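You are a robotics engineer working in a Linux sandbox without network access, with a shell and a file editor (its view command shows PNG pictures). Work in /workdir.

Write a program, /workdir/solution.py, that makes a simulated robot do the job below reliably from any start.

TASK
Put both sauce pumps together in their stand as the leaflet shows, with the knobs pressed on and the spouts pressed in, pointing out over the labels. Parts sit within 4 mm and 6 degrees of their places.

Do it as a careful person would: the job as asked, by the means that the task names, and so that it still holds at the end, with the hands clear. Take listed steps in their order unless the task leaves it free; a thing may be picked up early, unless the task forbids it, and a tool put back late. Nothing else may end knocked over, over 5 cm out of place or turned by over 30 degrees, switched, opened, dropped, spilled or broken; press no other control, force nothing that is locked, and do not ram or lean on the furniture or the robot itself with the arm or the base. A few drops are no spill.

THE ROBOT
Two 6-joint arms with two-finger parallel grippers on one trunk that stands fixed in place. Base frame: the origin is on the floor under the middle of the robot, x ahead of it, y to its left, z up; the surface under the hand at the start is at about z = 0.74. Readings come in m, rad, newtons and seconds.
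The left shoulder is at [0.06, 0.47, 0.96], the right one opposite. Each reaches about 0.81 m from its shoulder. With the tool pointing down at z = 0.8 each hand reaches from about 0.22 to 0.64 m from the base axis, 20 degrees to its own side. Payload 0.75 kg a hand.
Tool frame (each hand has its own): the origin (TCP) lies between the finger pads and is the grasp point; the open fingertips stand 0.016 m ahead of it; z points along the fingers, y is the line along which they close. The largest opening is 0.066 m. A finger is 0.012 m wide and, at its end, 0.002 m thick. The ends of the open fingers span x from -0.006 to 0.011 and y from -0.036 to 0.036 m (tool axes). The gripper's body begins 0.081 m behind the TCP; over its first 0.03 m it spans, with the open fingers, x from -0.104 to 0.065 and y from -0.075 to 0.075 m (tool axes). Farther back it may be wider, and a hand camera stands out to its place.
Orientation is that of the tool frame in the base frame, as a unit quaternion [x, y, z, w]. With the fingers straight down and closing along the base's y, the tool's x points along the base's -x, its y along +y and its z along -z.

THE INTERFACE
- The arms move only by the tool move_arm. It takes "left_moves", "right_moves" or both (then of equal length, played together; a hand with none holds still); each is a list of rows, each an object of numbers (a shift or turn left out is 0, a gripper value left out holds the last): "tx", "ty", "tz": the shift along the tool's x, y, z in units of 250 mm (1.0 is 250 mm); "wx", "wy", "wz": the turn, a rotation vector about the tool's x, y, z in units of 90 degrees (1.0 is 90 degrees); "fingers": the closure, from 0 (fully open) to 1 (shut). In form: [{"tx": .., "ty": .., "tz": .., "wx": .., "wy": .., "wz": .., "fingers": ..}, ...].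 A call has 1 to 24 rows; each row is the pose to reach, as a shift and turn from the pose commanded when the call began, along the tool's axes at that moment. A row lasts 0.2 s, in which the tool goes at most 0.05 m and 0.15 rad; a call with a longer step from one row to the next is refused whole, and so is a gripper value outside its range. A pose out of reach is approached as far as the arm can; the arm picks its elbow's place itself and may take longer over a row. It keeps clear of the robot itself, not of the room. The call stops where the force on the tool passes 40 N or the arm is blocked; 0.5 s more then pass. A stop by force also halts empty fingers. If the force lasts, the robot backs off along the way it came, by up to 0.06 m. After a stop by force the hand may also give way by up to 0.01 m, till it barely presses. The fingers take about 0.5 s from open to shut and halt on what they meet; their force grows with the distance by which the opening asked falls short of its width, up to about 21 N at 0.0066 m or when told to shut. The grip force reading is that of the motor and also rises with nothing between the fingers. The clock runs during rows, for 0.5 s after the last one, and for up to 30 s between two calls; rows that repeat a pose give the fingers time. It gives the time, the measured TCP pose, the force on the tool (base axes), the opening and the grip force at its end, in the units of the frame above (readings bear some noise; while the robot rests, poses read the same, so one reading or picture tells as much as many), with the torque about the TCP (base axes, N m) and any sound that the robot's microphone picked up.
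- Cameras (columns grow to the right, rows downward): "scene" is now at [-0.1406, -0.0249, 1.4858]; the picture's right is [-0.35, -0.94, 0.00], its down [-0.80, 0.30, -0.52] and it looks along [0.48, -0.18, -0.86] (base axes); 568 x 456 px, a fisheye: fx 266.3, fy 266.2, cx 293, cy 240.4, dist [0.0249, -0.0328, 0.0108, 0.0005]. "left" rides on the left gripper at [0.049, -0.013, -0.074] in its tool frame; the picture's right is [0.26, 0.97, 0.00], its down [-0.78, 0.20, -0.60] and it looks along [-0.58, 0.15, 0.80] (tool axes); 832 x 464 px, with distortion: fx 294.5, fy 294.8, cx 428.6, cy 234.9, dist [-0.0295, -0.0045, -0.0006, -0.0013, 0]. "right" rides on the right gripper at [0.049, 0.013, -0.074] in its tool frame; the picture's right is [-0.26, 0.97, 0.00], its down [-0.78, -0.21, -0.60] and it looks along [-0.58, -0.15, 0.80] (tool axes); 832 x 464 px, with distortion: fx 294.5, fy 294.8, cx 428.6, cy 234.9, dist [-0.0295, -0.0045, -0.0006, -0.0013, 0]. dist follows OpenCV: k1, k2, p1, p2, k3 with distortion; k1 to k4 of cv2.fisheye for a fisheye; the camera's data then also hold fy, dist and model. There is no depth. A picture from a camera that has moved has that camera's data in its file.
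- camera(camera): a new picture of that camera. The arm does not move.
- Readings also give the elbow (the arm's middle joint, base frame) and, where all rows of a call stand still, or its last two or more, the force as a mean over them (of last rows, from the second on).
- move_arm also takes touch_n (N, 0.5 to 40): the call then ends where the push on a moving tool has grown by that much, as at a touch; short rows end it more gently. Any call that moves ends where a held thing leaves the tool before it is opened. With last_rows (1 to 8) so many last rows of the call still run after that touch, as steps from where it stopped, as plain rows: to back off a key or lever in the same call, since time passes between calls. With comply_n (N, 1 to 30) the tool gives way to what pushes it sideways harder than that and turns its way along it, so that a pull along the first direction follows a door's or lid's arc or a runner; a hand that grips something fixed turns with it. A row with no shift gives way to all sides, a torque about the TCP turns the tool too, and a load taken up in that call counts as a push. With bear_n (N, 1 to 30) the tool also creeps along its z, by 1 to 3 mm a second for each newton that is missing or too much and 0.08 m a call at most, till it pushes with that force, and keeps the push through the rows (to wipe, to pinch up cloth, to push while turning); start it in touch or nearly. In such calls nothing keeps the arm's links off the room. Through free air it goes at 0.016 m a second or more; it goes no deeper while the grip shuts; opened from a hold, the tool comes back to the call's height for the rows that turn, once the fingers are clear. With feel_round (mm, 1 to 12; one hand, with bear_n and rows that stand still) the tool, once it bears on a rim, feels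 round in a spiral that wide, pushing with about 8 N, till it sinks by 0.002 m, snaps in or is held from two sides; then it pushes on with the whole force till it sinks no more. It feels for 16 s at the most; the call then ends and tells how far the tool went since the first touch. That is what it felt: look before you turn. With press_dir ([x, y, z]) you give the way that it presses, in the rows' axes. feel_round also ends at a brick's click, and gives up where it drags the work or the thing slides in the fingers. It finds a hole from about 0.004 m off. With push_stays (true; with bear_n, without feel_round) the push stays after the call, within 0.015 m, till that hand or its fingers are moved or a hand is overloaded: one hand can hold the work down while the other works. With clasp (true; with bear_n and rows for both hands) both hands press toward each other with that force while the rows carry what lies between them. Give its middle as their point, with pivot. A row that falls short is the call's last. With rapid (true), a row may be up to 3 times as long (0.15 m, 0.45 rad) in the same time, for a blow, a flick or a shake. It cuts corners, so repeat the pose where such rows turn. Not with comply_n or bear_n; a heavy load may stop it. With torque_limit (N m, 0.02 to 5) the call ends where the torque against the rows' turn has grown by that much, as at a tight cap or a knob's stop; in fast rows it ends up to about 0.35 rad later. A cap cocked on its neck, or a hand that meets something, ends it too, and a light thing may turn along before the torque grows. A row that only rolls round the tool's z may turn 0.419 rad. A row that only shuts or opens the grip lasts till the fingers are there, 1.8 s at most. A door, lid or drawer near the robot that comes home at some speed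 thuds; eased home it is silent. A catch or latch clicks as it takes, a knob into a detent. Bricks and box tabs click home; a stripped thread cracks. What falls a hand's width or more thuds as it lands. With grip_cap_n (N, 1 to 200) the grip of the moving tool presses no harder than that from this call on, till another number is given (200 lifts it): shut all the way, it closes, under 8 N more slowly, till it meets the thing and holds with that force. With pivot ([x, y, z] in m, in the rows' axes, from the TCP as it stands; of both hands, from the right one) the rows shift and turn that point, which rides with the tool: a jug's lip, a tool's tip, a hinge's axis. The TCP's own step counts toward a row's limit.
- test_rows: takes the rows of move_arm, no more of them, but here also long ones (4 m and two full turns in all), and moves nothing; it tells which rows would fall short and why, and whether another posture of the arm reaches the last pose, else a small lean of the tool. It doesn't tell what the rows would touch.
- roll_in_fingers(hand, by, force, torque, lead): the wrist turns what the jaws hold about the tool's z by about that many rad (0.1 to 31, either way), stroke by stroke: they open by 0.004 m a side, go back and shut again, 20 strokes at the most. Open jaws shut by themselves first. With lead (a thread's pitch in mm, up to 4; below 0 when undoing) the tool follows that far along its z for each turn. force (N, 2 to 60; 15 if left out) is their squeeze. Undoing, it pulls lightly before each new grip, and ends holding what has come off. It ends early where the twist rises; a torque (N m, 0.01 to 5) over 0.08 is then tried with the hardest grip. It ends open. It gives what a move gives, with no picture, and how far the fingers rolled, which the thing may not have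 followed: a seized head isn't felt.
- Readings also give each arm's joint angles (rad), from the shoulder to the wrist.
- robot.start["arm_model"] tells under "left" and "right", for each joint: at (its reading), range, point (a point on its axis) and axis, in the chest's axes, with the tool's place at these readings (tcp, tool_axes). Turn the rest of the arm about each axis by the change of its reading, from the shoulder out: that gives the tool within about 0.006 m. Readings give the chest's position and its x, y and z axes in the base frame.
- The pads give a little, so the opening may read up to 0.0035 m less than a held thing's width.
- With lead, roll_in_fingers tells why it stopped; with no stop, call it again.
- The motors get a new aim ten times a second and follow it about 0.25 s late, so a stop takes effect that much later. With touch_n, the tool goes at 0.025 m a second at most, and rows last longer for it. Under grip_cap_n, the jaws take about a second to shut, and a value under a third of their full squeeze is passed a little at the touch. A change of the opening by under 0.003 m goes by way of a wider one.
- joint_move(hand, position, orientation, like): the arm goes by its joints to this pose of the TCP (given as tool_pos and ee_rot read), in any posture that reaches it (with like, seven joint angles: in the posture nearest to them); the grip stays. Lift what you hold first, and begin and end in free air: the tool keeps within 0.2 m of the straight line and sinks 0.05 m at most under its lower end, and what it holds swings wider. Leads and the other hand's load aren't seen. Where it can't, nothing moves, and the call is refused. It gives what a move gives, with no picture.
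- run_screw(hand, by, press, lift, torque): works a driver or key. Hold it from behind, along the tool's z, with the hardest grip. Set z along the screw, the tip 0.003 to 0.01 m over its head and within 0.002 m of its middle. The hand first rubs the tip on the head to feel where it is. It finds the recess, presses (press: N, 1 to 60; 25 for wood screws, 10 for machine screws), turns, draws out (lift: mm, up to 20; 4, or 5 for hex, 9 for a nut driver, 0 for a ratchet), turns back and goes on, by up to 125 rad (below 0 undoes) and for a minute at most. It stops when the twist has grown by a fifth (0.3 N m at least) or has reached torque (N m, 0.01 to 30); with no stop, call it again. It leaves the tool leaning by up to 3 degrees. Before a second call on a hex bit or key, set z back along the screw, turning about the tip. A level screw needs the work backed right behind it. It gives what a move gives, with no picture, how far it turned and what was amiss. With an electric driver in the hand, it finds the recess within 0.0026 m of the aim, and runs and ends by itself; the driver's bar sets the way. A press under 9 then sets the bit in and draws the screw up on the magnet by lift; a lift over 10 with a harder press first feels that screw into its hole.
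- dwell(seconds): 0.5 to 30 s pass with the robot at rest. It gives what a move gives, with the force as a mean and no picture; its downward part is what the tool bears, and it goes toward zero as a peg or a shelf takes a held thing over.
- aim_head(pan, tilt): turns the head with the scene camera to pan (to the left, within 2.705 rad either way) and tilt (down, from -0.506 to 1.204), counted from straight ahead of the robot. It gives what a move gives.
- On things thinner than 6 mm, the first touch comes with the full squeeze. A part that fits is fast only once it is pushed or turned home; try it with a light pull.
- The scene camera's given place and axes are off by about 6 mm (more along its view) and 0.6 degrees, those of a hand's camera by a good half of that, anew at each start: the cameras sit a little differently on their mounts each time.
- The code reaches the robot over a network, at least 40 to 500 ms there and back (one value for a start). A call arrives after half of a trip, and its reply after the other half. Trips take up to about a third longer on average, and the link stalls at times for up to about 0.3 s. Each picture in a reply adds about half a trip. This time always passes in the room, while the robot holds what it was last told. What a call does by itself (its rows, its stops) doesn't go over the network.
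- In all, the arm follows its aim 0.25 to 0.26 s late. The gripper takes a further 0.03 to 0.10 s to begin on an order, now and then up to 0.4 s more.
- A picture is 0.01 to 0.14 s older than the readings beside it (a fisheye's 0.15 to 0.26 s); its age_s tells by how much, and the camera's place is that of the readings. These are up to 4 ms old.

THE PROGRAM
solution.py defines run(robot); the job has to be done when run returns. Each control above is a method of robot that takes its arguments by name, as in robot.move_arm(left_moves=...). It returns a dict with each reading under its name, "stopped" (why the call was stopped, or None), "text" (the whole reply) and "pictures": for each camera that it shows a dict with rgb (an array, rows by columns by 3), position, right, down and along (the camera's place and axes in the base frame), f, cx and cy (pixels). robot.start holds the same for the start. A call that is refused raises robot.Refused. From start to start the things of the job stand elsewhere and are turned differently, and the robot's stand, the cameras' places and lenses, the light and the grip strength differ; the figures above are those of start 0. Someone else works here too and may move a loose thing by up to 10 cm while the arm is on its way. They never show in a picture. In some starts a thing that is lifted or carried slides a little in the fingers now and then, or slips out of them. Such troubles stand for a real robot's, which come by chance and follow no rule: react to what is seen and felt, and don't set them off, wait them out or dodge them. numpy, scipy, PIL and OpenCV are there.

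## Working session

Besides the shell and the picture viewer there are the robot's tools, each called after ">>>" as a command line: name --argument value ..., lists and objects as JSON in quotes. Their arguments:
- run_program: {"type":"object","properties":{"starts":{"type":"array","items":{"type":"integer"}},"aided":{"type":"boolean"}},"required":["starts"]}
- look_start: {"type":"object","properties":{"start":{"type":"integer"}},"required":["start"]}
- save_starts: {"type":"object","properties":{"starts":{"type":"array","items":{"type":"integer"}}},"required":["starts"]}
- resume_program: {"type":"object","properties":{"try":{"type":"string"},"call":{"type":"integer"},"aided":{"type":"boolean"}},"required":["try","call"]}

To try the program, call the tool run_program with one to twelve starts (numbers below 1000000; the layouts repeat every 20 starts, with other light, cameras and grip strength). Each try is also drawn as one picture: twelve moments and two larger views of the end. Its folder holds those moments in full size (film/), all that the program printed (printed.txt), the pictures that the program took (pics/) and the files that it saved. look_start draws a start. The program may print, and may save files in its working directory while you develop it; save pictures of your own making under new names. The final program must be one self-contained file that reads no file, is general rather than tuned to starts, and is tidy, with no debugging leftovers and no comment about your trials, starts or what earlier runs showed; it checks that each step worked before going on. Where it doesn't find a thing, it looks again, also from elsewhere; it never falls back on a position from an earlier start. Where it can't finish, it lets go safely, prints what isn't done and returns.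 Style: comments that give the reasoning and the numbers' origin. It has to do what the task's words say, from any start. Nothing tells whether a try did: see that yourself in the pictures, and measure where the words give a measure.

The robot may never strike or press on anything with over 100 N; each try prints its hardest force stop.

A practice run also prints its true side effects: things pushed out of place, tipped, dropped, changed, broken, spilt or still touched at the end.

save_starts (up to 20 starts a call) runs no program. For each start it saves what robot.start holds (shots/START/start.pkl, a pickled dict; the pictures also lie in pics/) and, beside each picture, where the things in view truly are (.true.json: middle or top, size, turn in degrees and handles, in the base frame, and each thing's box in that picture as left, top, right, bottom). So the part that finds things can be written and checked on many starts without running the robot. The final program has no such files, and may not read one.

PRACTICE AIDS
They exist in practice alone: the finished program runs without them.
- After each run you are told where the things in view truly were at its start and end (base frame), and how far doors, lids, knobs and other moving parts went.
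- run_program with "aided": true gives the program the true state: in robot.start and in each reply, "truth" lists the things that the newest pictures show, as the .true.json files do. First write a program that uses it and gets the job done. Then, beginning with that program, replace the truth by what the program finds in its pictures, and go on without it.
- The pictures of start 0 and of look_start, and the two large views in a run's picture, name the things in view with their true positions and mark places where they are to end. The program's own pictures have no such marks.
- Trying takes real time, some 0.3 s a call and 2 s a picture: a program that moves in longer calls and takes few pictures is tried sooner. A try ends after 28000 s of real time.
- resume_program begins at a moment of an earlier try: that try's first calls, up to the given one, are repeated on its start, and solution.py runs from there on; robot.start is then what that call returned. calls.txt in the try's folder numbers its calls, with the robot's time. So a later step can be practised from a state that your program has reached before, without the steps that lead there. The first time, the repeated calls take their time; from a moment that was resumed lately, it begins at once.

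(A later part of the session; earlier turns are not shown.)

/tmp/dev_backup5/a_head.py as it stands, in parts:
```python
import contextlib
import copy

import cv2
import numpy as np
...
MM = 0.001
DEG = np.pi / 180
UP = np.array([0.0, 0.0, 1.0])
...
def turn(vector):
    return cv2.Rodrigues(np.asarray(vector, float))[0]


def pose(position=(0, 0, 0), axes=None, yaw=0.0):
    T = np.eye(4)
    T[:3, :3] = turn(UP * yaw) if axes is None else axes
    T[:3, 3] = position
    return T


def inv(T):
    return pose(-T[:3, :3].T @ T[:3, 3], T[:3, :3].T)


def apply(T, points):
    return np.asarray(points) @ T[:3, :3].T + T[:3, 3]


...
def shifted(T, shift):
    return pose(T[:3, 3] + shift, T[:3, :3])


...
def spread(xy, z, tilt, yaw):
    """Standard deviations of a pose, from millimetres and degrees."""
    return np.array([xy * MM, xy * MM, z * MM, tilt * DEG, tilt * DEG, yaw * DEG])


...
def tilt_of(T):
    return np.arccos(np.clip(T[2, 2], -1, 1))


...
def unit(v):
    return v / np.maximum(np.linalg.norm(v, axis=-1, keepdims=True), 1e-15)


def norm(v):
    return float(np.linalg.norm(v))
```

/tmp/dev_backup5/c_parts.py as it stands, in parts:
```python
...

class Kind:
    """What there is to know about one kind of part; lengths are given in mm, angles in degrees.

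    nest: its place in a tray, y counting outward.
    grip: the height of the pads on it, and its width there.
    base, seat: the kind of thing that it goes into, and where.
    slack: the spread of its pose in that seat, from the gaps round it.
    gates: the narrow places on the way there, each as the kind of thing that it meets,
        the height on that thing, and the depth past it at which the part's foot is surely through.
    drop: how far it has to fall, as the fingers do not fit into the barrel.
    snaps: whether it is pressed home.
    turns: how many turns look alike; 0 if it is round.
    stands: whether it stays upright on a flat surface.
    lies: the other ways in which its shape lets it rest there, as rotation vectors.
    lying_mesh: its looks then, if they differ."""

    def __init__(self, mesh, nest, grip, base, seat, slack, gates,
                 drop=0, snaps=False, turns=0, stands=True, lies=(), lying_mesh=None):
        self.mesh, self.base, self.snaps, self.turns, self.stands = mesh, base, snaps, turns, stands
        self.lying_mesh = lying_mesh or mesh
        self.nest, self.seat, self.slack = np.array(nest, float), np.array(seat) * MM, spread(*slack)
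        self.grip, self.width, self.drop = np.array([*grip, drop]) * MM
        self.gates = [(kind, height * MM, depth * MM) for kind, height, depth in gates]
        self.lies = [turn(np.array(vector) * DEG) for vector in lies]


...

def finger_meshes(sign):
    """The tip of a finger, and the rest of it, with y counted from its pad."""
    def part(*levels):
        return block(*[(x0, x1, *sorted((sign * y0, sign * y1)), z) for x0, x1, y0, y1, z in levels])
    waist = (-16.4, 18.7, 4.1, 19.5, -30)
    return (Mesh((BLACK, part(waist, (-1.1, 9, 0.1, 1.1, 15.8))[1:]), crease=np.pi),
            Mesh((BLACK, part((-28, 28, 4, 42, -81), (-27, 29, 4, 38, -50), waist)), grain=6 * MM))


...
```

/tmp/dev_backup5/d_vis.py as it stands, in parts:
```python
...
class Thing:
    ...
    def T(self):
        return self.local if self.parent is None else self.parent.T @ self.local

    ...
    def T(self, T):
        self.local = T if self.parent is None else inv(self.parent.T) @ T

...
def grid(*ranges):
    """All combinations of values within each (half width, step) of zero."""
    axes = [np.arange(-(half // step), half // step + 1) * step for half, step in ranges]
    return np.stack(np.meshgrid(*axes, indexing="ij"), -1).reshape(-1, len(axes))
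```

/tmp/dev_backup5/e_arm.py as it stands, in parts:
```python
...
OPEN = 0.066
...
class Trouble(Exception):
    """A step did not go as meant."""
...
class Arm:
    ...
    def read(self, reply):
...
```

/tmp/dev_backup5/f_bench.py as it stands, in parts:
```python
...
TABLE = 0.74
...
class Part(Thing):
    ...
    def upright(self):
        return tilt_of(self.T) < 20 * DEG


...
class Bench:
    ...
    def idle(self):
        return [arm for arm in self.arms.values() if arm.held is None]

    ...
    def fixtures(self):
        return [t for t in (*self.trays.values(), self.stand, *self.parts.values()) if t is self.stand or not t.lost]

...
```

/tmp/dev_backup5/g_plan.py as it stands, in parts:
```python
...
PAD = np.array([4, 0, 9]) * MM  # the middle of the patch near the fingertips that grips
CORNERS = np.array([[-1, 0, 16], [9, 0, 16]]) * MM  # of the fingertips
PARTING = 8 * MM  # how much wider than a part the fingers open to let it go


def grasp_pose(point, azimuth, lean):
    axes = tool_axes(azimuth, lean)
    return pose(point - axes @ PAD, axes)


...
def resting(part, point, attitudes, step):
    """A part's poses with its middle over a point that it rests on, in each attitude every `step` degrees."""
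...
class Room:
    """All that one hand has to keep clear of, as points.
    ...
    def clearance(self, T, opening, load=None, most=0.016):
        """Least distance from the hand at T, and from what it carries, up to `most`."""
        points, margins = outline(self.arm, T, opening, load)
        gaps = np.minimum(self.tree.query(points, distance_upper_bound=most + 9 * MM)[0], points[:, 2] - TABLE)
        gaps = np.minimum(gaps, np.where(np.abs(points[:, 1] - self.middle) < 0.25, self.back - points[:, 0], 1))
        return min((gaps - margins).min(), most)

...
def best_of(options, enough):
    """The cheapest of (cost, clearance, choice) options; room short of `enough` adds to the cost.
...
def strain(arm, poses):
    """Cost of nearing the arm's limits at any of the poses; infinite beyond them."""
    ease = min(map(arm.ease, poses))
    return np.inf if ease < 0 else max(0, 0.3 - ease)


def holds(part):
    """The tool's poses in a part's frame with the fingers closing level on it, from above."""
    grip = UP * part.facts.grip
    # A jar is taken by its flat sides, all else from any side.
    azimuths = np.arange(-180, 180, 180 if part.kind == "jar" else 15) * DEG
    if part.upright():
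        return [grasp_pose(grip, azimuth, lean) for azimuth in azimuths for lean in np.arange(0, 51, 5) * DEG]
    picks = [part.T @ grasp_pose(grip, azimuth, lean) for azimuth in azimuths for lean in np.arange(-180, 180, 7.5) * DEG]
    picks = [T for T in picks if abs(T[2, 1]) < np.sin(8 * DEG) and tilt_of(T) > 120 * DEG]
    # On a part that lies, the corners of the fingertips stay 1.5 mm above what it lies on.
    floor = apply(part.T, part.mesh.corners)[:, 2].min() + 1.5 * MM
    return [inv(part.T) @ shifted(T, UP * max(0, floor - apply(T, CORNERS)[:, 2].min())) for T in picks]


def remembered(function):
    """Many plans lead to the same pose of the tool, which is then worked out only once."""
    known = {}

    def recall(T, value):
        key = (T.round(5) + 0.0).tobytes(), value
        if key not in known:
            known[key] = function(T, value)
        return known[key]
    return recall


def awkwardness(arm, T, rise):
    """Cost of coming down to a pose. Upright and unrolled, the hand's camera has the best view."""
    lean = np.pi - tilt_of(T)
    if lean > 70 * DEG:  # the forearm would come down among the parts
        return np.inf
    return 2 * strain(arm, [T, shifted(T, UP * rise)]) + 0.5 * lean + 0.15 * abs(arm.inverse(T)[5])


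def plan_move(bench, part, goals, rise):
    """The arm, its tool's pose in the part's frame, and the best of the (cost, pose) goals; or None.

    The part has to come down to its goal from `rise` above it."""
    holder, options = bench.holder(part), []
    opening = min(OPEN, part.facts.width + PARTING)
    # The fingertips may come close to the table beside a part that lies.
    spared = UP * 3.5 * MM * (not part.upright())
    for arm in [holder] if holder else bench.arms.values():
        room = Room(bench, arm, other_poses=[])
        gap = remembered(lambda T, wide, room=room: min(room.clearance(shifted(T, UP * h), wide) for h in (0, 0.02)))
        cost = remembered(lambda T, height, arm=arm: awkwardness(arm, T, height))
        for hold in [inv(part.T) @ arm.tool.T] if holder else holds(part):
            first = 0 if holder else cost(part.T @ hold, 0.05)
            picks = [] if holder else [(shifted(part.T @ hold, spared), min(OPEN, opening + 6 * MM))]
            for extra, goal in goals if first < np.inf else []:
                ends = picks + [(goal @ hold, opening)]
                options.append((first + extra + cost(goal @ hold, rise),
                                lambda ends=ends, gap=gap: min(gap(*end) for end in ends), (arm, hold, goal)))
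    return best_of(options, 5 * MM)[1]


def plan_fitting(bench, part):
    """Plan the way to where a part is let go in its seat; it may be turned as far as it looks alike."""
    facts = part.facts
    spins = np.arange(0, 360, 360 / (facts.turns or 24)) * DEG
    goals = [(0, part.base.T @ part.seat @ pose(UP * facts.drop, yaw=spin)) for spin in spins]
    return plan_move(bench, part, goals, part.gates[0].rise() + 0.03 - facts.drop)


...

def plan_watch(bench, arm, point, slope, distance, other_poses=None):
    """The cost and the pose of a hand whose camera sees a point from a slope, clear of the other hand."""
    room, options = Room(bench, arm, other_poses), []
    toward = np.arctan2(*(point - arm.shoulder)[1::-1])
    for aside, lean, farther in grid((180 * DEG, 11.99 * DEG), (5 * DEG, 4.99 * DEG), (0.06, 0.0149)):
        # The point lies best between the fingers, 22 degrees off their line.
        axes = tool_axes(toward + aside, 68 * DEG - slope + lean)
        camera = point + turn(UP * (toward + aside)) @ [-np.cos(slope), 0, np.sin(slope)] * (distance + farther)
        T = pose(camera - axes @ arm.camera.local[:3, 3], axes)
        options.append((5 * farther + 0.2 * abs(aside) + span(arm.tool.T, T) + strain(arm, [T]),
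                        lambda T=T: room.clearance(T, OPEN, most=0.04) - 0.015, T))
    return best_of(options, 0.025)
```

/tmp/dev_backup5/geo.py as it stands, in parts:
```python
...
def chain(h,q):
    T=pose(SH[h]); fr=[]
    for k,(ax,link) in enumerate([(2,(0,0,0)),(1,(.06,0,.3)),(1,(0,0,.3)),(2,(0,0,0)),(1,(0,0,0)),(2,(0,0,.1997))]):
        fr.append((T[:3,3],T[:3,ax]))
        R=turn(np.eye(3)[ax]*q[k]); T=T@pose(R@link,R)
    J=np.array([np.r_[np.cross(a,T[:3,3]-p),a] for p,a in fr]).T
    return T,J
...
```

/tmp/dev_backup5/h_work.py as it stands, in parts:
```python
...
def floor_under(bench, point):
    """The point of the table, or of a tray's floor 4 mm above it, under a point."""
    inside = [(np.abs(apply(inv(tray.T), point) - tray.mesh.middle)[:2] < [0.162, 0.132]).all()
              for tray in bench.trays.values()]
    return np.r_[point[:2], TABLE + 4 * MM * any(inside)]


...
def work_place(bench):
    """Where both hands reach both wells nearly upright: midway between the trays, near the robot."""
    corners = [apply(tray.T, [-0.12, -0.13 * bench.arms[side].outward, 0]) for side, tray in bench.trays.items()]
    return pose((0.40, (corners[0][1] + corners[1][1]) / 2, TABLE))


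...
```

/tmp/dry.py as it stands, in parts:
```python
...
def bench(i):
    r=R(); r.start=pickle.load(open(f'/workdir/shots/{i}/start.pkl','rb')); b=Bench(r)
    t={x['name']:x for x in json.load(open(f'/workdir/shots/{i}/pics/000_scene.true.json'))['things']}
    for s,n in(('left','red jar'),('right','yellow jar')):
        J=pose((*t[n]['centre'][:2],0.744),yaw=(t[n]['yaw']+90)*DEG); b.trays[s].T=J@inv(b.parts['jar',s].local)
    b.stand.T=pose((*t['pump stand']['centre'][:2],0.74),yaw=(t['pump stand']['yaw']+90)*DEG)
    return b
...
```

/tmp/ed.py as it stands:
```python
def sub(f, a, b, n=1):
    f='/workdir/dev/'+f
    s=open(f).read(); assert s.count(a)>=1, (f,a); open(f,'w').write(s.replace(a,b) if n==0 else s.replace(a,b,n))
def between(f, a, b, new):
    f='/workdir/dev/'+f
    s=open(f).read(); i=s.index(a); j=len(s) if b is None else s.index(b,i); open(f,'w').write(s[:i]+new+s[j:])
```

```bash
cd /workdir; export OMP_NUM_THREADS=1; cat > /tmp/pl.py <<'EOF'
exec(open('/tmp/dry.py').read().split("if __name__")[0])
b=bench(18)
for X,Y,yaw in ((.597,-.047,-22),(.61,-.04,-30),(.62,-.03,-15),(.62,-.03,0),(.62,-.03,30),(.58,-.03,-35)):
    b.stand.T=pose((X,Y,.74),yaw=yaw*DEG); print(X,Y,yaw)
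    for name,pts in (('mid',[(x,0,z,0) for x in (-.02,-.01,0,.01,.02) for z in (.038,.043)]),('front',[(-.054,y,.04,s*np.pi/2) for y in (-.035,.035) for s in (1,-1)])):
      res=[]
      for arm in b.idle():
        room=Room(b,arm,other_poses=[])
        for x,y,z,az in pts:
          for skew,lean in grid((30*DEG,4.99*DEG),(35*DEG,4.99*DEG))+[0,35*DEG]:
            hold=grasp_pose(np.array([x,y,z]),az+skew,lean); T=b.stand.T@hold
            e=min(map(arm.ease,[T,shifted(T,UP*.04)]))
            if e<-0.1: continue
            c=room.clearance(T,OPEN if name=='mid' else .034)
            if c>0.003: res.append((round(lean+3*abs(skew)+2*max(0,.3-e)+10*(e<0),2),arm.side,x,y,z,round(skew/DEG),round(lean/DEG),round(float(e),2),round(c*1000,1)))
      res.sort(); print(' ',name,len(res),sum(r[0]<10 for r in res),[tuple(float(v) if not isinstance(v,str) else v for v in r) for r in res[:2]])
EOF
python /tmp/pl.py
```

```text
0.597 -0.047 -22
  mid 44 10 [(2.33, 'right', -0.01, 0.0, 0.043, 20.0, 40.0, 0.01, 4.5), (2.4, 'right', 0.0, 0.0, 0.043, 20.0, 45.0, 0.02, 6.0)]
  front 49 46 [(0.61, 'right', -0.054, -0.035, 0.04, 0.0, 25.0, 0.21, 6.6), (0.62, 'right', -0.054, -0.035, 0.04, 0.0, 30.0, 0.25, 6.2)]
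0.61 -0.04 -30
  mid 10 0 [(11.48, 'left', -0.02, 0.0, 0.043, 0.0, 45.0, -0.05, 4.7), (11.59, 'left', -0.01, 0.0, 0.043, 0.0, 50.0, -0.06, 6.2)]
  front 39 36 [(0.71, 'right', -0.054, -0.035, 0.04, 0.0, 30.0, 0.2, 6.2), (0.73, 'right', -0.054, -0.035, 0.04, 0.0, 25.0, 0.15, 6.6)]
0.62 -0.03 -15
  mid 6 0 [(12.19, 'left', -0.01, 0.0, 0.043, -10.0, 50.0, -0.1, 3.9), (12.62, 'right', 0.0, 0.0, 0.043, 20.0, 45.0, -0.1, 6.0)]
  front 38 35 [(0.89, 'right', -0.054, -0.035, 0.04, 0.0, 30.0, 0.11, 6.2), (0.91, 'right', -0.054, -0.035, 0.04, 0.0, 35.0, 0.15, 5.9)]
0.62 -0.03 0
  mid 51 16 [(1.89, 'right', -0.01, 0.0, 0.043, 10.0, 45.0, 0.01, 6.1), (1.92, 'right', -0.01, 0.0, 0.043, 10.0, 50.0, 0.04, 3.9)]
  front 41 32 [(1.11, 'right', -0.054, -0.035, 0.04, 0.0, 30.0, 0.01, 6.2), (1.13, 'right', -0.054, -0.035, 0.04, 0.0, 35.0, 0.04, 5.9)]
0.62 -0.03 30
  mid 183 104 [(1.04, 'right', -0.02, 0.0, 0.043, 0.0, 40.0, 0.13, 6.8), (1.06, 'right', -0.02, 0.0, 0.043, 0.0, 35.0, 0.08, 8.7)]
  front 17 15 [(1.18, 'left', -0.054, 0.035, 0.04, 0.0, 40.0, 0.06, 5.9), (1.19, 'left', -0.054, 0.035, 0.04, 0.0, 45.0, 0.1, 5.8)]
0.58 -0.03 -35
  mid 129 56 [(1.13, 'left', -0.02, 0.0, 0.043, 0.0, 40.0, 0.08, 6.8), (1.17, 'left', -0.02, 0.0, 0.043, 0.0, 35.0, 0.02, 8.7)]
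  front 46 40 [(0.6, 'right', -0.054, -0.035, 0.04, 0.0, 25.0, 0.22, 6.6), (0.6, 'right', -0.054, -0.035, 0.04, 0.0, 30.0, 0.26, 6.2)]
```

```bash
cd /workdir; cat > /tmp/edit20.py <<'EOF'
import sys; sys.path.insert(0,'/tmp')
from ed import *
f='c_parts.py'
between(f,'class Kind:','def finger_meshes','''# The azimuths from which the fingers can take a round place, two flat sides, or an end wall.
ROUND, FLAT, ENDWISE = np.arange(-180, 180, 15) * DEG, np.array([-180, 0]) * DEG, np.array([-90, 90]) * DEG


class Kind:
    """What there is to know about one kind of part; lengths are given in mm, angles in degrees.

    nest: its place in a tray, y counting outward.
    base, seat: the kind of thing that it goes into, and where.
    slack: the spread of its pose in that seat, from the gaps round it.
    grips: places for the pads, each as x, z, the width there and the azimuths. It is fitted by the
        first; the others serve if it has fallen over.
    gates: the narrow places on the way to the seat, each as the kind of thing that it meets,
        the height on that thing, and the depth past it at which the part's foot is surely through.
    drop: how far it has to fall, as the fingers do not fit into the barrel.
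    snaps: whether it is pressed home.
    turns: how many turns look alike; 0 if it is round.
    stands, lies: the ways in which its shape lets it rest on a flat surface, fit for use or not,
        as rotation vectors.
    lying_mesh: its looks when it lies, if they differ."""

    def __init__(self, mesh, nest, base, seat, slack, grips, gates,
                 drop=0, snaps=False, turns=0, stands=((0, 0, 0),), lies=(), lying_mesh=None):
        self.mesh, self.lying_mesh = mesh, lying_mesh or mesh
        self.base, self.drop, self.snaps, self.turns = base, drop * MM, snaps, turns
        self.nest, self.seat, self.slack = np.array(nest, float), np.array(seat) * MM, spread(*slack)
        self.grips = [(np.array([x, 0, z]) * MM, width * MM, azimuths) for x, z, width, azimuths in grips]
        self.gates = [(kind, height * MM, depth * MM) for kind, height, depth in gates]
        self.stands, self.lies = ([turn(np.array(vector) * DEG) for vector in ways] for ways in (stands, lies))


# In the leaflet's order.
KINDS = {
    "jar": Kind(jar_mesh, nest=(85, 75, 0), base="stand", seat=(0, 50, 8), slack=(0.7, 0.2, 0.2, 0.7),
                grips=[(x, z, 56, FLAT) for z in (82, 48, 15) for x in (0, -30, 30)]
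                + [(x, 87, 2.4, ENDWISE) for x in (-43.8, 43.8)],
                gates=[("stand", 50, 38)], turns=2, lies=[(90, 0, 0), (0, 90, 0), (0, 180, 0)]),
    "barrel": Kind(barrel_mesh, nest=(110, 0, 0), base="jar", seat=(0, 0, 4), slack=(0.5, 0.2, 0.8, 0.01),
                   grips=[(0, z, 31.5, ROUND) for z in (78, 55, 33, 10)],
                   gates=[("jar", 95, 5), ("jar", 24, 16)], lies=[(0, 90, 0), (0, 180, 0)]),
    "ball": Kind(ball_mesh, nest=(-110, -75, 10), base="barrel", seat=(0, 0, 4), slack=(0.5, 0.2, 0.01, 0.01),
                 grips=[(0, 10.5, 16, ROUND)], gates=[("barrel", 88, -5)], drop=83),
    "spring": Kind(spring_mesh, nest=(-35, -75, 0), base="barrel", seat=(0, 0, 22), slack=(0.7, 0.2, 0.5, 0.01),
                   grips=[(0, z, 22, ROUND) for z in (29, 18, 7)], gates=[("barrel", 88, 5)], drop=52,
                   stands=[(0, 0, 0), (0, 180, 0)], lies=[(0, 90, 0)], lying_mesh=coil_mesh),
    "piston": Kind(piston_mesh, nest=(100, -75, 0), base="barrel", seat=(0, 0, 58), slack=(0.5, 1, 3, 0.01),
                   grips=[(0, 63, 12, ROUND), (0, 35, 12, ROUND), (0, 10, 24, ROUND)],
                   gates=[("barrel", 88, 26)], lies=[(0, 98.5, 0)]),
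    "lid": Kind(lid_mesh, nest=(-60, 75, 0), base="jar", seat=(0, 0, 88), slack=(0.6, 0.4, 0.3, 0.7),
                grips=[(0, 22, 24, ROUND)] + [(x, 9, 58.8, FLAT) for x in (0, -30, 30)],
                gates=[("piston", 81, 18), ("jar", 95, 4)], turns=1, lies=[(0, 176, 0), (140, 0, 0), (-140, 0, 0)]),
    "spout": Kind(spout_mesh, nest=(25.5, -7, 2), base="lid", seat=(-31.2, 0, 13.3), slack=(0.3, 0.5, 1, 4),
                  grips=[(0, 21, 14.6, ROUND), (0, 31, 9, ROUND)], gates=[("lid", 22.9, 8.6)], snaps=True, turns=1,
                  stands=[], lies=[(94, 0, 0), (-94, 0, 0)]),
    "knob": Kind(knob_mesh, nest=(-100, -7, 0), base="piston", seat=(0, 0, 72), slack=(0.3, 0.5, 1, 0.01),
                 grips=[(0, z, 32, ROUND) for z in (21, 17, 13)], gates=[("piston", 81, 8)], snaps=True,
                 lies=[(0, 61, 0), (0, 90, 0), (0, 180, 0)]),
}


''')
sub('a_head.py','import contextlib\nimport copy\n','import contextlib\nimport copy\nfrom collections import namedtuple\n')
f='g_plan.py'
sub(f,'''

def grasp_pose(''','''
# hold: the tool's pose in the frame of the thing that it takes; width: that thing's between the pads.
Plan = namedtuple("Plan", "arm hold width goal")


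def grasp_pose(''')
between(f,'def holds(part):','def remembered','''def holds(part, grips):
    """The tool's poses in a part's frame for these grips, from above, each with the width between the pads."""
    if part.upright():
        return [(grasp_pose(point, azimuth, lean), width) for point, width, azimuths in grips
                for azimuth in azimuths for lean in np.arange(0, 51, 5) * DEG]
    floor, found = apply(part.T, part.mesh.corners)[:, 2].min(), []
    for point, width, azimuths in grips:
        for T in (part.T @ grasp_pose(point, azimuth, lean)
                  for azimuth in azimuths for lean in np.arange(-180, 180, 7.5) * DEG):
            if abs(T[2, 1]) < np.sin(35 * DEG) and tilt_of(T) > 110 * DEG:
                # The open fingertips stay 1.5 mm above what the part lies on; the pads have 5 mm to spare.
                lowest = apply(T, CORNERS)[:, 2].min() - abs(T[2, 1]) * (width + APPROACH) / 2
                upward = unit(UP - T[:3, 1] * T[2, 1])
                rise = max(0, floor + 1.5 * MM - lowest) / upward[2]
                if rise < 5 * MM:
                    found.append((inv(part.T) @ shifted(T, upward * rise), width))
    return found


''')
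sub(f,'''PARTING = 8 * MM  # how much wider than a part the fingers open to let it go''','''APPROACH, PARTING = 14 * MM, 8 * MM  # how much wider than a part the fingers open to take it and to let it go''')
between(f,'def plan_move(','def plan_watch(','''def moves(bench, part, grips, goals, rise):
    """The options for taking a part by one of some grips to one of the (cost, pose) goals.

    The part has to come down to its goal from `rise` above it."""
    holder, options = bench.holder(part), []
    # The fingertips may come close to the table beside a part that lies.
    spared = UP * 3.5 * MM * (not part.upright())
    choices = [(inv(part.T) @ holder.tool.T, holder.gap)] if holder else holds(part, grips)
    for arm in [holder] if holder else bench.arms.values():
        room = Room(bench, arm, other_poses=[])
        gap = remembered(lambda T, wide, room=room: min(room.clearance(shifted(T, UP * h), min(wide, OPEN))
                                                        for h in (0, 0.02)))
        cost = remembered(lambda T, height, arm=arm: awkwardness(arm, T, height))
        for hold, width in choices:
            T = part.T @ hold
            # Fingers that close askew roll the part, and one held far from its middle may swing.
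            first = 0 if holder else cost(T, 0.05) + abs(T[2, 1]) + 5 * norm(apply(hold, PAD) - part.mesh.middle)
            pick = 1 if holder or first == np.inf else gap(shifted(T, spared), width + APPROACH)
            for extra, goal in goals if first < np.inf and pick > 2 * MM else []:
                options.append((first + extra + cost(goal @ hold, rise),
                                lambda end=goal @ hold, wide=width + PARTING, pick=pick, gap=gap: min(pick, gap(end, wide)),
                                Plan(arm, hold, width, goal)))
    return [option for option in options if option[0] < np.inf]


def plan_fitting(bench, part, spins=None):
    """Plan the way to where a part is let go in its seat; it may be turned as far as it looks alike.

    A part that has fallen over is first stood up, if it can stand."""
    facts = part.facts
    if facts.stands and not (part.upright() or bench.holder(part)):
        return None
    goals = [(0, part.base.T @ part.seat @ pose(UP * facts.drop, yaw=spin))
             for spin in np.arange(0, 360, 360 / (facts.turns or 24)) * DEG]
    rise = part.gates[0].rise() + 0.03 - facts.drop
    return best_of(moves(bench, part, facts.grips[:1], goals, rise), 5 * MM)[1]


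def spare_moves(bench, part, attitudes):
    """The options for putting a part on the free strip of table, 0.28 m in front of the trays' middles."""
    left, right = (tray.at for tray in bench.trays.values())
    x = max(left[0], right[0]) - 0.28
    goals = [(0, T) for y in np.linspace(left[1], right[1], 5)
             for T in resting(part, np.array([x, y, TABLE + 3.5 * MM]), attitudes, 15)]
    return moves(bench, part, part.facts.grips, goals, 0.04)


def plan_standing(bench, part):
    return best_of(spare_moves(bench, part, part.facts.stands), 5 * MM)[1]


def plan_laying(bench, part):
    """Plan to lay a part on the free strip, if possible so that a hand can then bring it upright."""
    options, plans = spare_moves(bench, part, part.facts.lies), []
    twin = copy.copy(part)
    twin.parent, part.lost = None, True
    while len(plans) < 15 and (plan := best_of(options, 5 * MM)[1]):
        plans.append(plan)
        twin.local = plan.goal
        if plan_fitting(bench, twin) or plan_standing(bench, twin):
            break
        options = [option for option in options if norm(option[2].goal[:3, 2] - plan.goal[:3, 2]) > 0.4]
    part.lost = False
    return plans[-1] if plans else None


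def plan_pull(bench, goal):
    """Plan a pinch of the stand's wall between the wells, to draw it to a goal.

    The fingers may close up to 30 degrees askew; they then turn the stand square to themselves.
    Where that wall is hard to reach, the stand is first drawn 7 cm nearer by its front wall."""
    stand, options = bench.stand, []
    walls = [(5 * abs(x), [x, 0, 0.038], 0, 42 * MM, goal) for x in (-0.02, 0, 0.02)]
    walls += [(1.2, [-0.054, 0.035 * side, 0.04], -side * np.pi / 2, 16 * MM, shifted(stand.T, [-0.07, 0, 0]))
              for side in (-1, 1)]
    for arm in bench.idle():
        room = Room(bench, arm, other_poses=[])
        for extra, point, azimuth, width, end in walls:
            for skew, lean in grid((30 * DEG, 9.99 * DEG), (30 * DEG, 4.99 * DEG)) + [0, 30 * DEG]:
                hold = grasp_pose(np.array(point), azimuth + skew, lean)
                T = stand.T @ hold
                options.append((extra + lean + 3 * abs(skew) + 2 * strain(arm, [T, shifted(T, UP * 0.04)]),
                                lambda T=T, room=room, width=width: room.clearance(T, width + 0.024),
                                Plan(arm, hold, width, end)))
    plan = best_of(options, 7 * MM)[1]
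    if plan is None:
        raise Trouble("no hand can take hold of the stand")
    return plan


''')
sub(f,'def plan_fitting(bench, part, spins=None):','def plan_fitting(bench, part):')
EOF
python /tmp/edit20.py
cat > /tmp/cov.py <<'EOF'
exec(open('/tmp/dry.py').read().split("if __name__")[0])
exec(open('/workdir/dev/h_work.py').read())
def note(*a): pass
import collections
kinds=sys.argv[1].split(','); N=int(sys.argv[2]); rng=np.random.default_rng(int(sys.argv[3]) if len(sys.argv)>3 else 0)
BS={}
for kind in kinds:
  res=collections.Counter(); t0=time.time()
  for n in range(N):
    i=int(rng.integers(6)); side=('left','right')[rng.integers(2)]
    if i not in BS: BS[i]=bench(i); BS[i].nest={p:(p.parent,p.local) for p in BS[i].parts.values()}
    b=BS[i]; b.stand.T=work_place(b); part=b.parts[kind,side]; before=True
    for p in b.parts.values():
        if p is part: before=False
        p.parent,p.local=(p.base,p.seat) if before else b.nest[p]
    home=part.at.copy(); part.parent=None
    others=cKDTree(np.concatenate([apply(t.T,t.mesh.cloud) for t in b.fixtures() if t is not part]))
    while True:
        at=home+np.r_[rng.normal(0,.045,2),0]; fl=floor_under(b,at)
        if fl[2]<.742: continue
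        att=part.facts.lies[:int(sys.argv[4]) if len(sys.argv)>4 else 9] or part.facts.stands; A=att[rng.integers(len(att))]
        T=resting(part,fl,[turn(UP*rng.uniform(0,6.3))@A],360)[0]
        pts=apply(T,part.mesh.cloud); pts=pts[pts[:,2]>.7475]
        if others.query(pts)[0].min()>.0018: break
    part.local=T; chain=''
    for k in range(4):
        if plan_fitting(b,part): chain+='F'; break
        p=plan_standing(b,part)
        if p: chain+='S'; part.local=resting(part,floor_under(b,apply(p.goal,part.mesh.middle)),[np.eye(3)],360)[0]; continue
        p=plan_laying(b,part)
        if p: chain+='L'; part.local=shifted(p.goal,-UP*.0035); continue
        chain+='-'; break
    res[chain]+=1
    if chain[-1]!='F': print('  ',kind,i,side,chain,apply(inv(part.tray.T)@T,part.mesh.middle)*1000,'tilt %.0f axis az %.0f'%(tilt_of(T)/DEG,np.arctan2(T[1,2],T[0,2])/DEG),flush=True)
  print(kind,dict(res),'%.0fs each'%((time.time()-t0)/N),flush=True)
EOF
export OMP_NUM_THREADS=1; (timeout 570 python /tmp/cov.py barrel,piston,ball 14 0 1 > /tmp/o1.txt 2>&1 & timeout 570 python /tmp/cov.py spring,spout,knob 12 0 2 > /tmp/o2.txt 2>&1; wait); cat /tmp/o1.txt /tmp/o2.txt
```

```text
barrel {'LSSF': 2, 'SF': 4, 'LSF': 8} 24s each
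   piston 4 right - [ 41.15 -26.09  10.42] tilt 98 axis az 2
piston {'LSF': 9, '-': 1, 'SF': 4} 11s each
ball {'F': 14} 2s each
spring {'SF': 8, 'LSF': 4} 11s each
   spout 5 right LLLL [25.15 37.85  7.45] tilt 94 axis az 69
   spout 0 right LLLL [  6.02 -26.1    7.45] tilt 94 axis az -99
spout {'LLLL': 2, 'F': 2, 'LF': 6, 'LLLF': 2} 15s each
knob {'SF': 8, 'LSF': 4} 15s each
```

```bash
cd /workdir; wc -l dev/*.py; cat dev/g_plan.py
```

```text
    75 dev/a_head.py
    70 dev/b_mesh.py
    71 dev/base.py
    17 dev/build.py
   162 dev/c_parts.py
    12 dev/crop.py
   292 dev/d_vis.py
    29 dev/dbg.py
     7 dev/dump.py
    32 dev/e1.py
    34 dev/e2.py
    56 dev/e3.py
   293 dev/e_arm.py
   228 dev/f_bench.py
    32 dev/fingerfit.py
   259 dev/g_plan.py
   152 dev/geo.py
   599 dev/h_work.py
    70 dev/hook.py
    90 dev/looks.py
    14 dev/mont.py
    27 dev/replay.py
    50 dev/t1.py
    16 dev/t2.py
  2687 total
# ---------------------------------------------------------------------------
# Planning: grasps and ways that are within reach and clear of everything.
# ---------------------------------------------------------------------------

PAD = np.array([4, 0, 9]) * MM  # the middle of the patch near the fingertips that grips
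CORNERS = np.array([[-1, 0, 16], [9, 0, 16]]) * MM  # of the fingertips
APPROACH, PARTING = 14 * MM, 8 * MM  # how much wider than a part the fingers open to take it and to let it go

# hold: the tool's pose in the frame of the thing that it takes; width: that thing's between the pads.
Plan = namedtuple("Plan", "arm hold width goal")


def grasp_pose(point, azimuth, lean):
    axes = tool_axes(azimuth, lean)
    return pose(point - axes @ PAD, axes)


def backed(T, distance):
    """A pose on the line of approach, which runs between the fingers' line and the vertical."""
    return shifted(T, unit(UP - T[:3, 2]) * distance)


def span(A, B):
    """About how far the farthest part of a hand goes between two poses."""
    return norm(twist_between(A, B) * [1, 1, 1, 0.15, 0.15, 0.15])


def resting(part, point, attitudes, step):
    """A part's poses with its middle over a point that it rests on, in each attitude every `step` degrees."""
    poses = []
    for axes in attitudes:
        low = (part.mesh.corners @ axes[2]).min()
        for yaw in np.arange(0, 360, step) * DEG:
            turned = turn(UP * yaw) @ axes
            poses.append(pose([*(point - turned @ part.mesh.middle)[:2], point[2] - low], turned))
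    return poses


def outline(arm, T, opening, load=None):
    """Points on a hand at the pose T and on what it carries, and the margin that each needs."""
    # The coarse parts of the hand get a margin for their points' spacing and their rough shapes.
    pieces = [(apply(T, arm.tool.mesh.cloud), 9 * MM)]
    for tip, stub, sign in zip(arm.tips, arm.stubs, (1, -1)):
        finger = T @ pose((0, sign * opening / 2, 0))
        pieces += [(apply(finger, tip.mesh.cloud), 0), (apply(finger, stub.mesh.cloud), 3 * MM)]
    if load is not None:
        pieces.append((apply(T @ inv(arm.tool.T) @ load.T, load.mesh.cloud[::len(load.mesh.cloud) // 700 + 1]), 1 * MM))
    return np.concatenate([p for p, _ in pieces]), np.concatenate([np.full(len(p), m) for p, m in pieces])


class Room:
    """All that one hand has to keep clear of, as points.

    The other hand counts where it is, or else at the poses given for it."""

    def __init__(self, bench, arm, other_poses=None):
        self.arm, other = arm, arm.partner
        points = [apply(t.T, t.mesh.cloud) for t in bench.fixtures() if not t.rides_on(arm.tool)]
        points += [outline(other, T, other.gap)[0] for T in ([other.tool.T] if other_poses is None else other_poses)]
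        self.tree = cKDTree(np.concatenate(points), balanced_tree=False, compact_nodes=False)
        # The leaflet, 0.43 m wide, stands in the middle, just behind the trays.
        x, y, _ = np.transpose([tray.at for tray in bench.trays.values()])
        self.back, self.middle = x.max() + 0.19, y.mean()

    def clearance(self, T, opening, load=None, most=0.016):
        """Least distance from the hand at T, and from what it carries, up to `most`."""
        points, margins = outline(self.arm, T, opening, load)
        gaps = np.minimum(self.tree.query(points, distance_upper_bound=most + 9 * MM)[0], points[:, 2] - TABLE)
        gaps = np.minimum(gaps, np.where(np.abs(points[:, 1] - self.middle) < 0.25, self.back - points[:, 0], 1))
        return min((gaps - margins).min(), most)

    def route(self, goal, margin):
        """The lowest way to the goal, up, across and down, that keeps a margin but for its ends."""
        arm, start = self.arm, self.arm.tool.T
        ends = [(T[:3, 3], self.clearance(T, arm.gap, arm.held) - 1.5 * MM) for T in (start, goal)]
        if ends[1][1] < 0:
            return None

        def clear(T):
            need = min(margin, *[gap + 0.1 * norm(T[:3, 3] - at) for at, gap in ends])
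            return arm.ease(T) > -0.15 and self.clearance(T, arm.gap, arm.held) > need

        def raised(T, height, outward):
            return arm.within_reach(shifted(T, [0, outward * arm.outward, height - T[2, 3]]))

        top = max(start[2, 3], goal[2, 3])
        heights = np.arange(top, max(top, 1.0) + 0.08, 0.025)
        # To get round the other hand, the way may bend toward the arm's own side.
        for vias in [[]] + [[raised(T, height, outward) for T in (start, goal)]
                            for outward in (0, 0.05) for height in heights]:
            poses = [arm.between(A, B, share) for A, B in zip([start, *vias], [*vias, goal])
                     for share in np.linspace(0, 1, int(span(A, B) / 0.012) + 2)]
            if all(map(clear, poses[2::4] + poses[::4] + poses[1::2])):  # a few all along the way first
                return [*vias, goal]
        return None


def best_of(options, enough):
    """The cheapest of (cost, clearance, choice) options; room short of `enough` adds to the cost.

    `clearance` is a function, called only for options that can still win."""
    least, best = np.inf, None
    for cost, clearance, choice in sorted(options, key=lambda option: option[0]):
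        if cost >= least:
            break
        room = clearance()
        total = cost + 1.5 * max(0, 1 - room / enough) ** 2
        if room > 2 * MM and total < least:
            least, best = total, choice
    return least, best


def strain(arm, poses):
    """Cost of nearing the arm's limits at any of the poses; infinite beyond them."""
    ease = min(map(arm.ease, poses))
    return np.inf if ease < 0 else max(0, 0.3 - ease)


def holds(part, grips):
    """The tool's poses in a part's frame for these grips, from above, each with the width between the pads."""
    if part.upright():
        return [(grasp_pose(point, azimuth, lean), width) for point, width, azimuths in grips
                for azimuth in azimuths for lean in np.arange(0, 51, 5) * DEG]
    floor, found = apply(part.T, part.mesh.corners)[:, 2].min(), []
    for point, width, azimuths in grips:
        for T in (part.T @ grasp_pose(point, azimuth, lean)
                  for azimuth in azimuths for lean in np.arange(-180, 180, 7.5) * DEG):
            if abs(T[2, 1]) < np.sin(35 * DEG) and tilt_of(T) > 110 * DEG:
                # The open fingertips stay 1.5 mm above what the part lies on; the pads have 5 mm to spare.
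                lowest = apply(T, CORNERS)[:, 2].min() - abs(T[2, 1]) * (width + APPROACH) / 2
                upward = unit(UP - T[:3, 1] * T[2, 1])
                rise = max(0, floor + 1.5 * MM - lowest) / upward[2]
                if rise < 5 * MM:
                    found.append((inv(part.T) @ shifted(T, upward * rise), width))
    return found


def remembered(function):
    """Many plans lead to the same pose of the tool, which is then worked out only once."""
    known = {}

    def recall(T, value):
        key = (T.round(5) + 0.0).tobytes(), value
        if key not in known:
            known[key] = function(T, value)
        return known[key]
    return recall


def awkwardness(arm, T, rise):
    """Cost of coming down to a pose. Upright and unrolled, the hand's camera has the best view."""
    lean = np.pi - tilt_of(T)
    if lean > 70 * DEG:  # the forearm would come down among the parts
        return np.inf
    return 2 * strain(arm, [T, shifted(T, UP * rise)]) + 0.5 * lean + 0.15 * abs(arm.inverse(T)[5])


def moves(bench, part, grips, goals, rise):
    """The options for taking a part by one of some grips to one of the (cost, pose) goals.

    The part has to come down to its goal from `rise` above it."""
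    holder, options = bench.holder(part), []
    # The fingertips may come close to the table beside a part that lies.
    spared = UP * 3.5 * MM * (not part.upright())
    choices = [(inv(part.T) @ holder.tool.T, holder.gap)] if holder else holds(part, grips)
    for arm in [holder] if holder else bench.arms.values():
        room = Room(bench, arm, other_poses=[])
        gap = remembered(lambda T, wide, room=room: min(room.clearance(shifted(T, UP * h), min(wide, OPEN))
                                                        for h in (0, 0.02)))
        cost = remembered(lambda T, height, arm=arm: awkwardness(arm, T, height))
        for hold, width in choices:
            T = part.T @ hold
            # Fingers that close askew roll the part, and one held far from its middle may swing.
            first = 0 if holder else cost(T, 0.05) + abs(T[2, 1]) + 5 * norm(apply(hold, PAD) - part.mesh.middle)
            pick = 1 if holder or first == np.inf else gap(shifted(T, spared), width + APPROACH)
            for extra, goal in goals if first < np.inf and pick > 2 * MM else []:
                options.append((first + extra + cost(goal @ hold, rise),
                                lambda end=goal @ hold, wide=width + PARTING, pick=pick, gap=gap: min(pick, gap(end, wide)),
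                                Plan(arm, hold, width, goal)))
    return [option for option in options if option[0] < np.inf]


def plan_fitting(bench, part):
    """Plan the way to where a part is let go in its seat; it may be turned as far as it looks alike.

    A part that has fallen over is first stood up, if it can stand."""
    facts = part.facts
    if facts.stands and not (part.upright() or bench.holder(part)):
        return None
    goals = [(0, part.base.T @ part.seat @ pose(UP * facts.drop, yaw=spin))
             for spin in np.arange(0, 360, 360 / (facts.turns or 24)) * DEG]
    rise = part.gates[0].rise() + 0.03 - facts.drop
    return best_of(moves(bench, part, facts.grips[:1], goals, rise), 5 * MM)[1]


def spare_moves(bench, part, attitudes):
    """The options for putting a part on the free strip of table, 0.28 m in front of the trays' middles."""
    left, right = (tray.at for tray in bench.trays.values())
    x = max(left[0], right[0]) - 0.28
    goals = [(0, T) for y in np.linspace(left[1], right[1], 5)
             for T in resting(part, np.array([x, y, TABLE + 3.5 * MM]), attitudes, 15)]
    return moves(bench, part, part.facts.grips, goals, 0.04)


def plan_standing(bench, part):
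    return best_of(spare_moves(bench, part, part.facts.stands), 5 * MM)[1]


def plan_laying(bench, part):
    """Plan to lay a part on the free strip, if possible so that a hand can then bring it upright."""
    options, plans = spare_moves(bench, part, part.facts.lies), []
    twin = copy.copy(part)
    twin.parent, part.lost = None, True
    while len(plans) < 15 and (plan := best_of(options, 5 * MM)[1]):
        plans.append(plan)
        twin.local = plan.goal
        if plan_fitting(bench, twin) or plan_standing(bench, twin):
            break
        options = [option for option in options if norm(option[2].goal[:3, 2] - plan.goal[:3, 2]) > 0.4]
    part.lost = False
    return plans[-1] if plans else None


def plan_pull(bench, goal):
    """Plan a pinch of the stand's wall between the wells, to draw it to a goal.

    The fingers may close up to 30 degrees askew; they then turn the stand square to themselves.
    Where that wall is hard to reach, the stand is first drawn 7 cm nearer by its front wall."""
    stand, options = bench.stand, []
    walls = [(5 * abs(x), [x, 0, 0.038], 0, 42 * MM, goal) for x in (-0.02, 0, 0.02)]
    walls += [(1.2, [-0.054, 0.035 * side, 0.04], -side * np.pi / 2, 16 * MM, shifted(stand.T, [-0.07, 0, 0]))
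              for side in (-1, 1)]
    for arm in bench.idle():
        room = Room(bench, arm, other_poses=[])
        for extra, point, azimuth, width, end in walls:
            for skew, lean in grid((30 * DEG, 9.99 * DEG), (30 * DEG, 4.99 * DEG)) + [0, 30 * DEG]:
                hold = grasp_pose(np.array(point), azimuth + skew, lean)
                T = stand.T @ hold
                options.append((extra + lean + 3 * abs(skew) + 2 * strain(arm, [T, shifted(T, UP * 0.04)]),
                                lambda T=T, room=room, width=width: room.clearance(T, width + 0.024),
                                Plan(arm, hold, width, end)))
    plan = best_of(options, 7 * MM)[1]
    if plan is None:
        raise Trouble("no hand can take hold of the stand")
    return plan


def plan_watch(bench, arm, point, slope, distance, other_poses=None):
    """The cost and the pose of a hand whose camera sees a point from a slope, clear of the other hand."""
    room, options = Room(bench, arm, other_poses), []
    toward = np.arctan2(*(point - arm.shoulder)[1::-1])
    for aside, lean, farther in grid((180 * DEG, 11.99 * DEG), (5 * DEG, 4.99 * DEG), (0.06, 0.0149)):
        # The point lies best between the fingers, 22 degrees off their line.
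        axes = tool_axes(toward + aside, 68 * DEG - slope + lean)
        camera = point + turn(UP * (toward + aside)) @ [-np.cos(slope), 0, np.sin(slope)] * (distance + farther)
        T = pose(camera - axes @ arm.camera.local[:3, 3], axes)
        options.append((5 * farther + 0.2 * abs(aside) + span(arm.tool.T, T) + strain(arm, [T]),
                        lambda T=T: room.clearance(T, OPEN, most=0.04) - 0.015, T))
    return best_of(options, 0.025)
```

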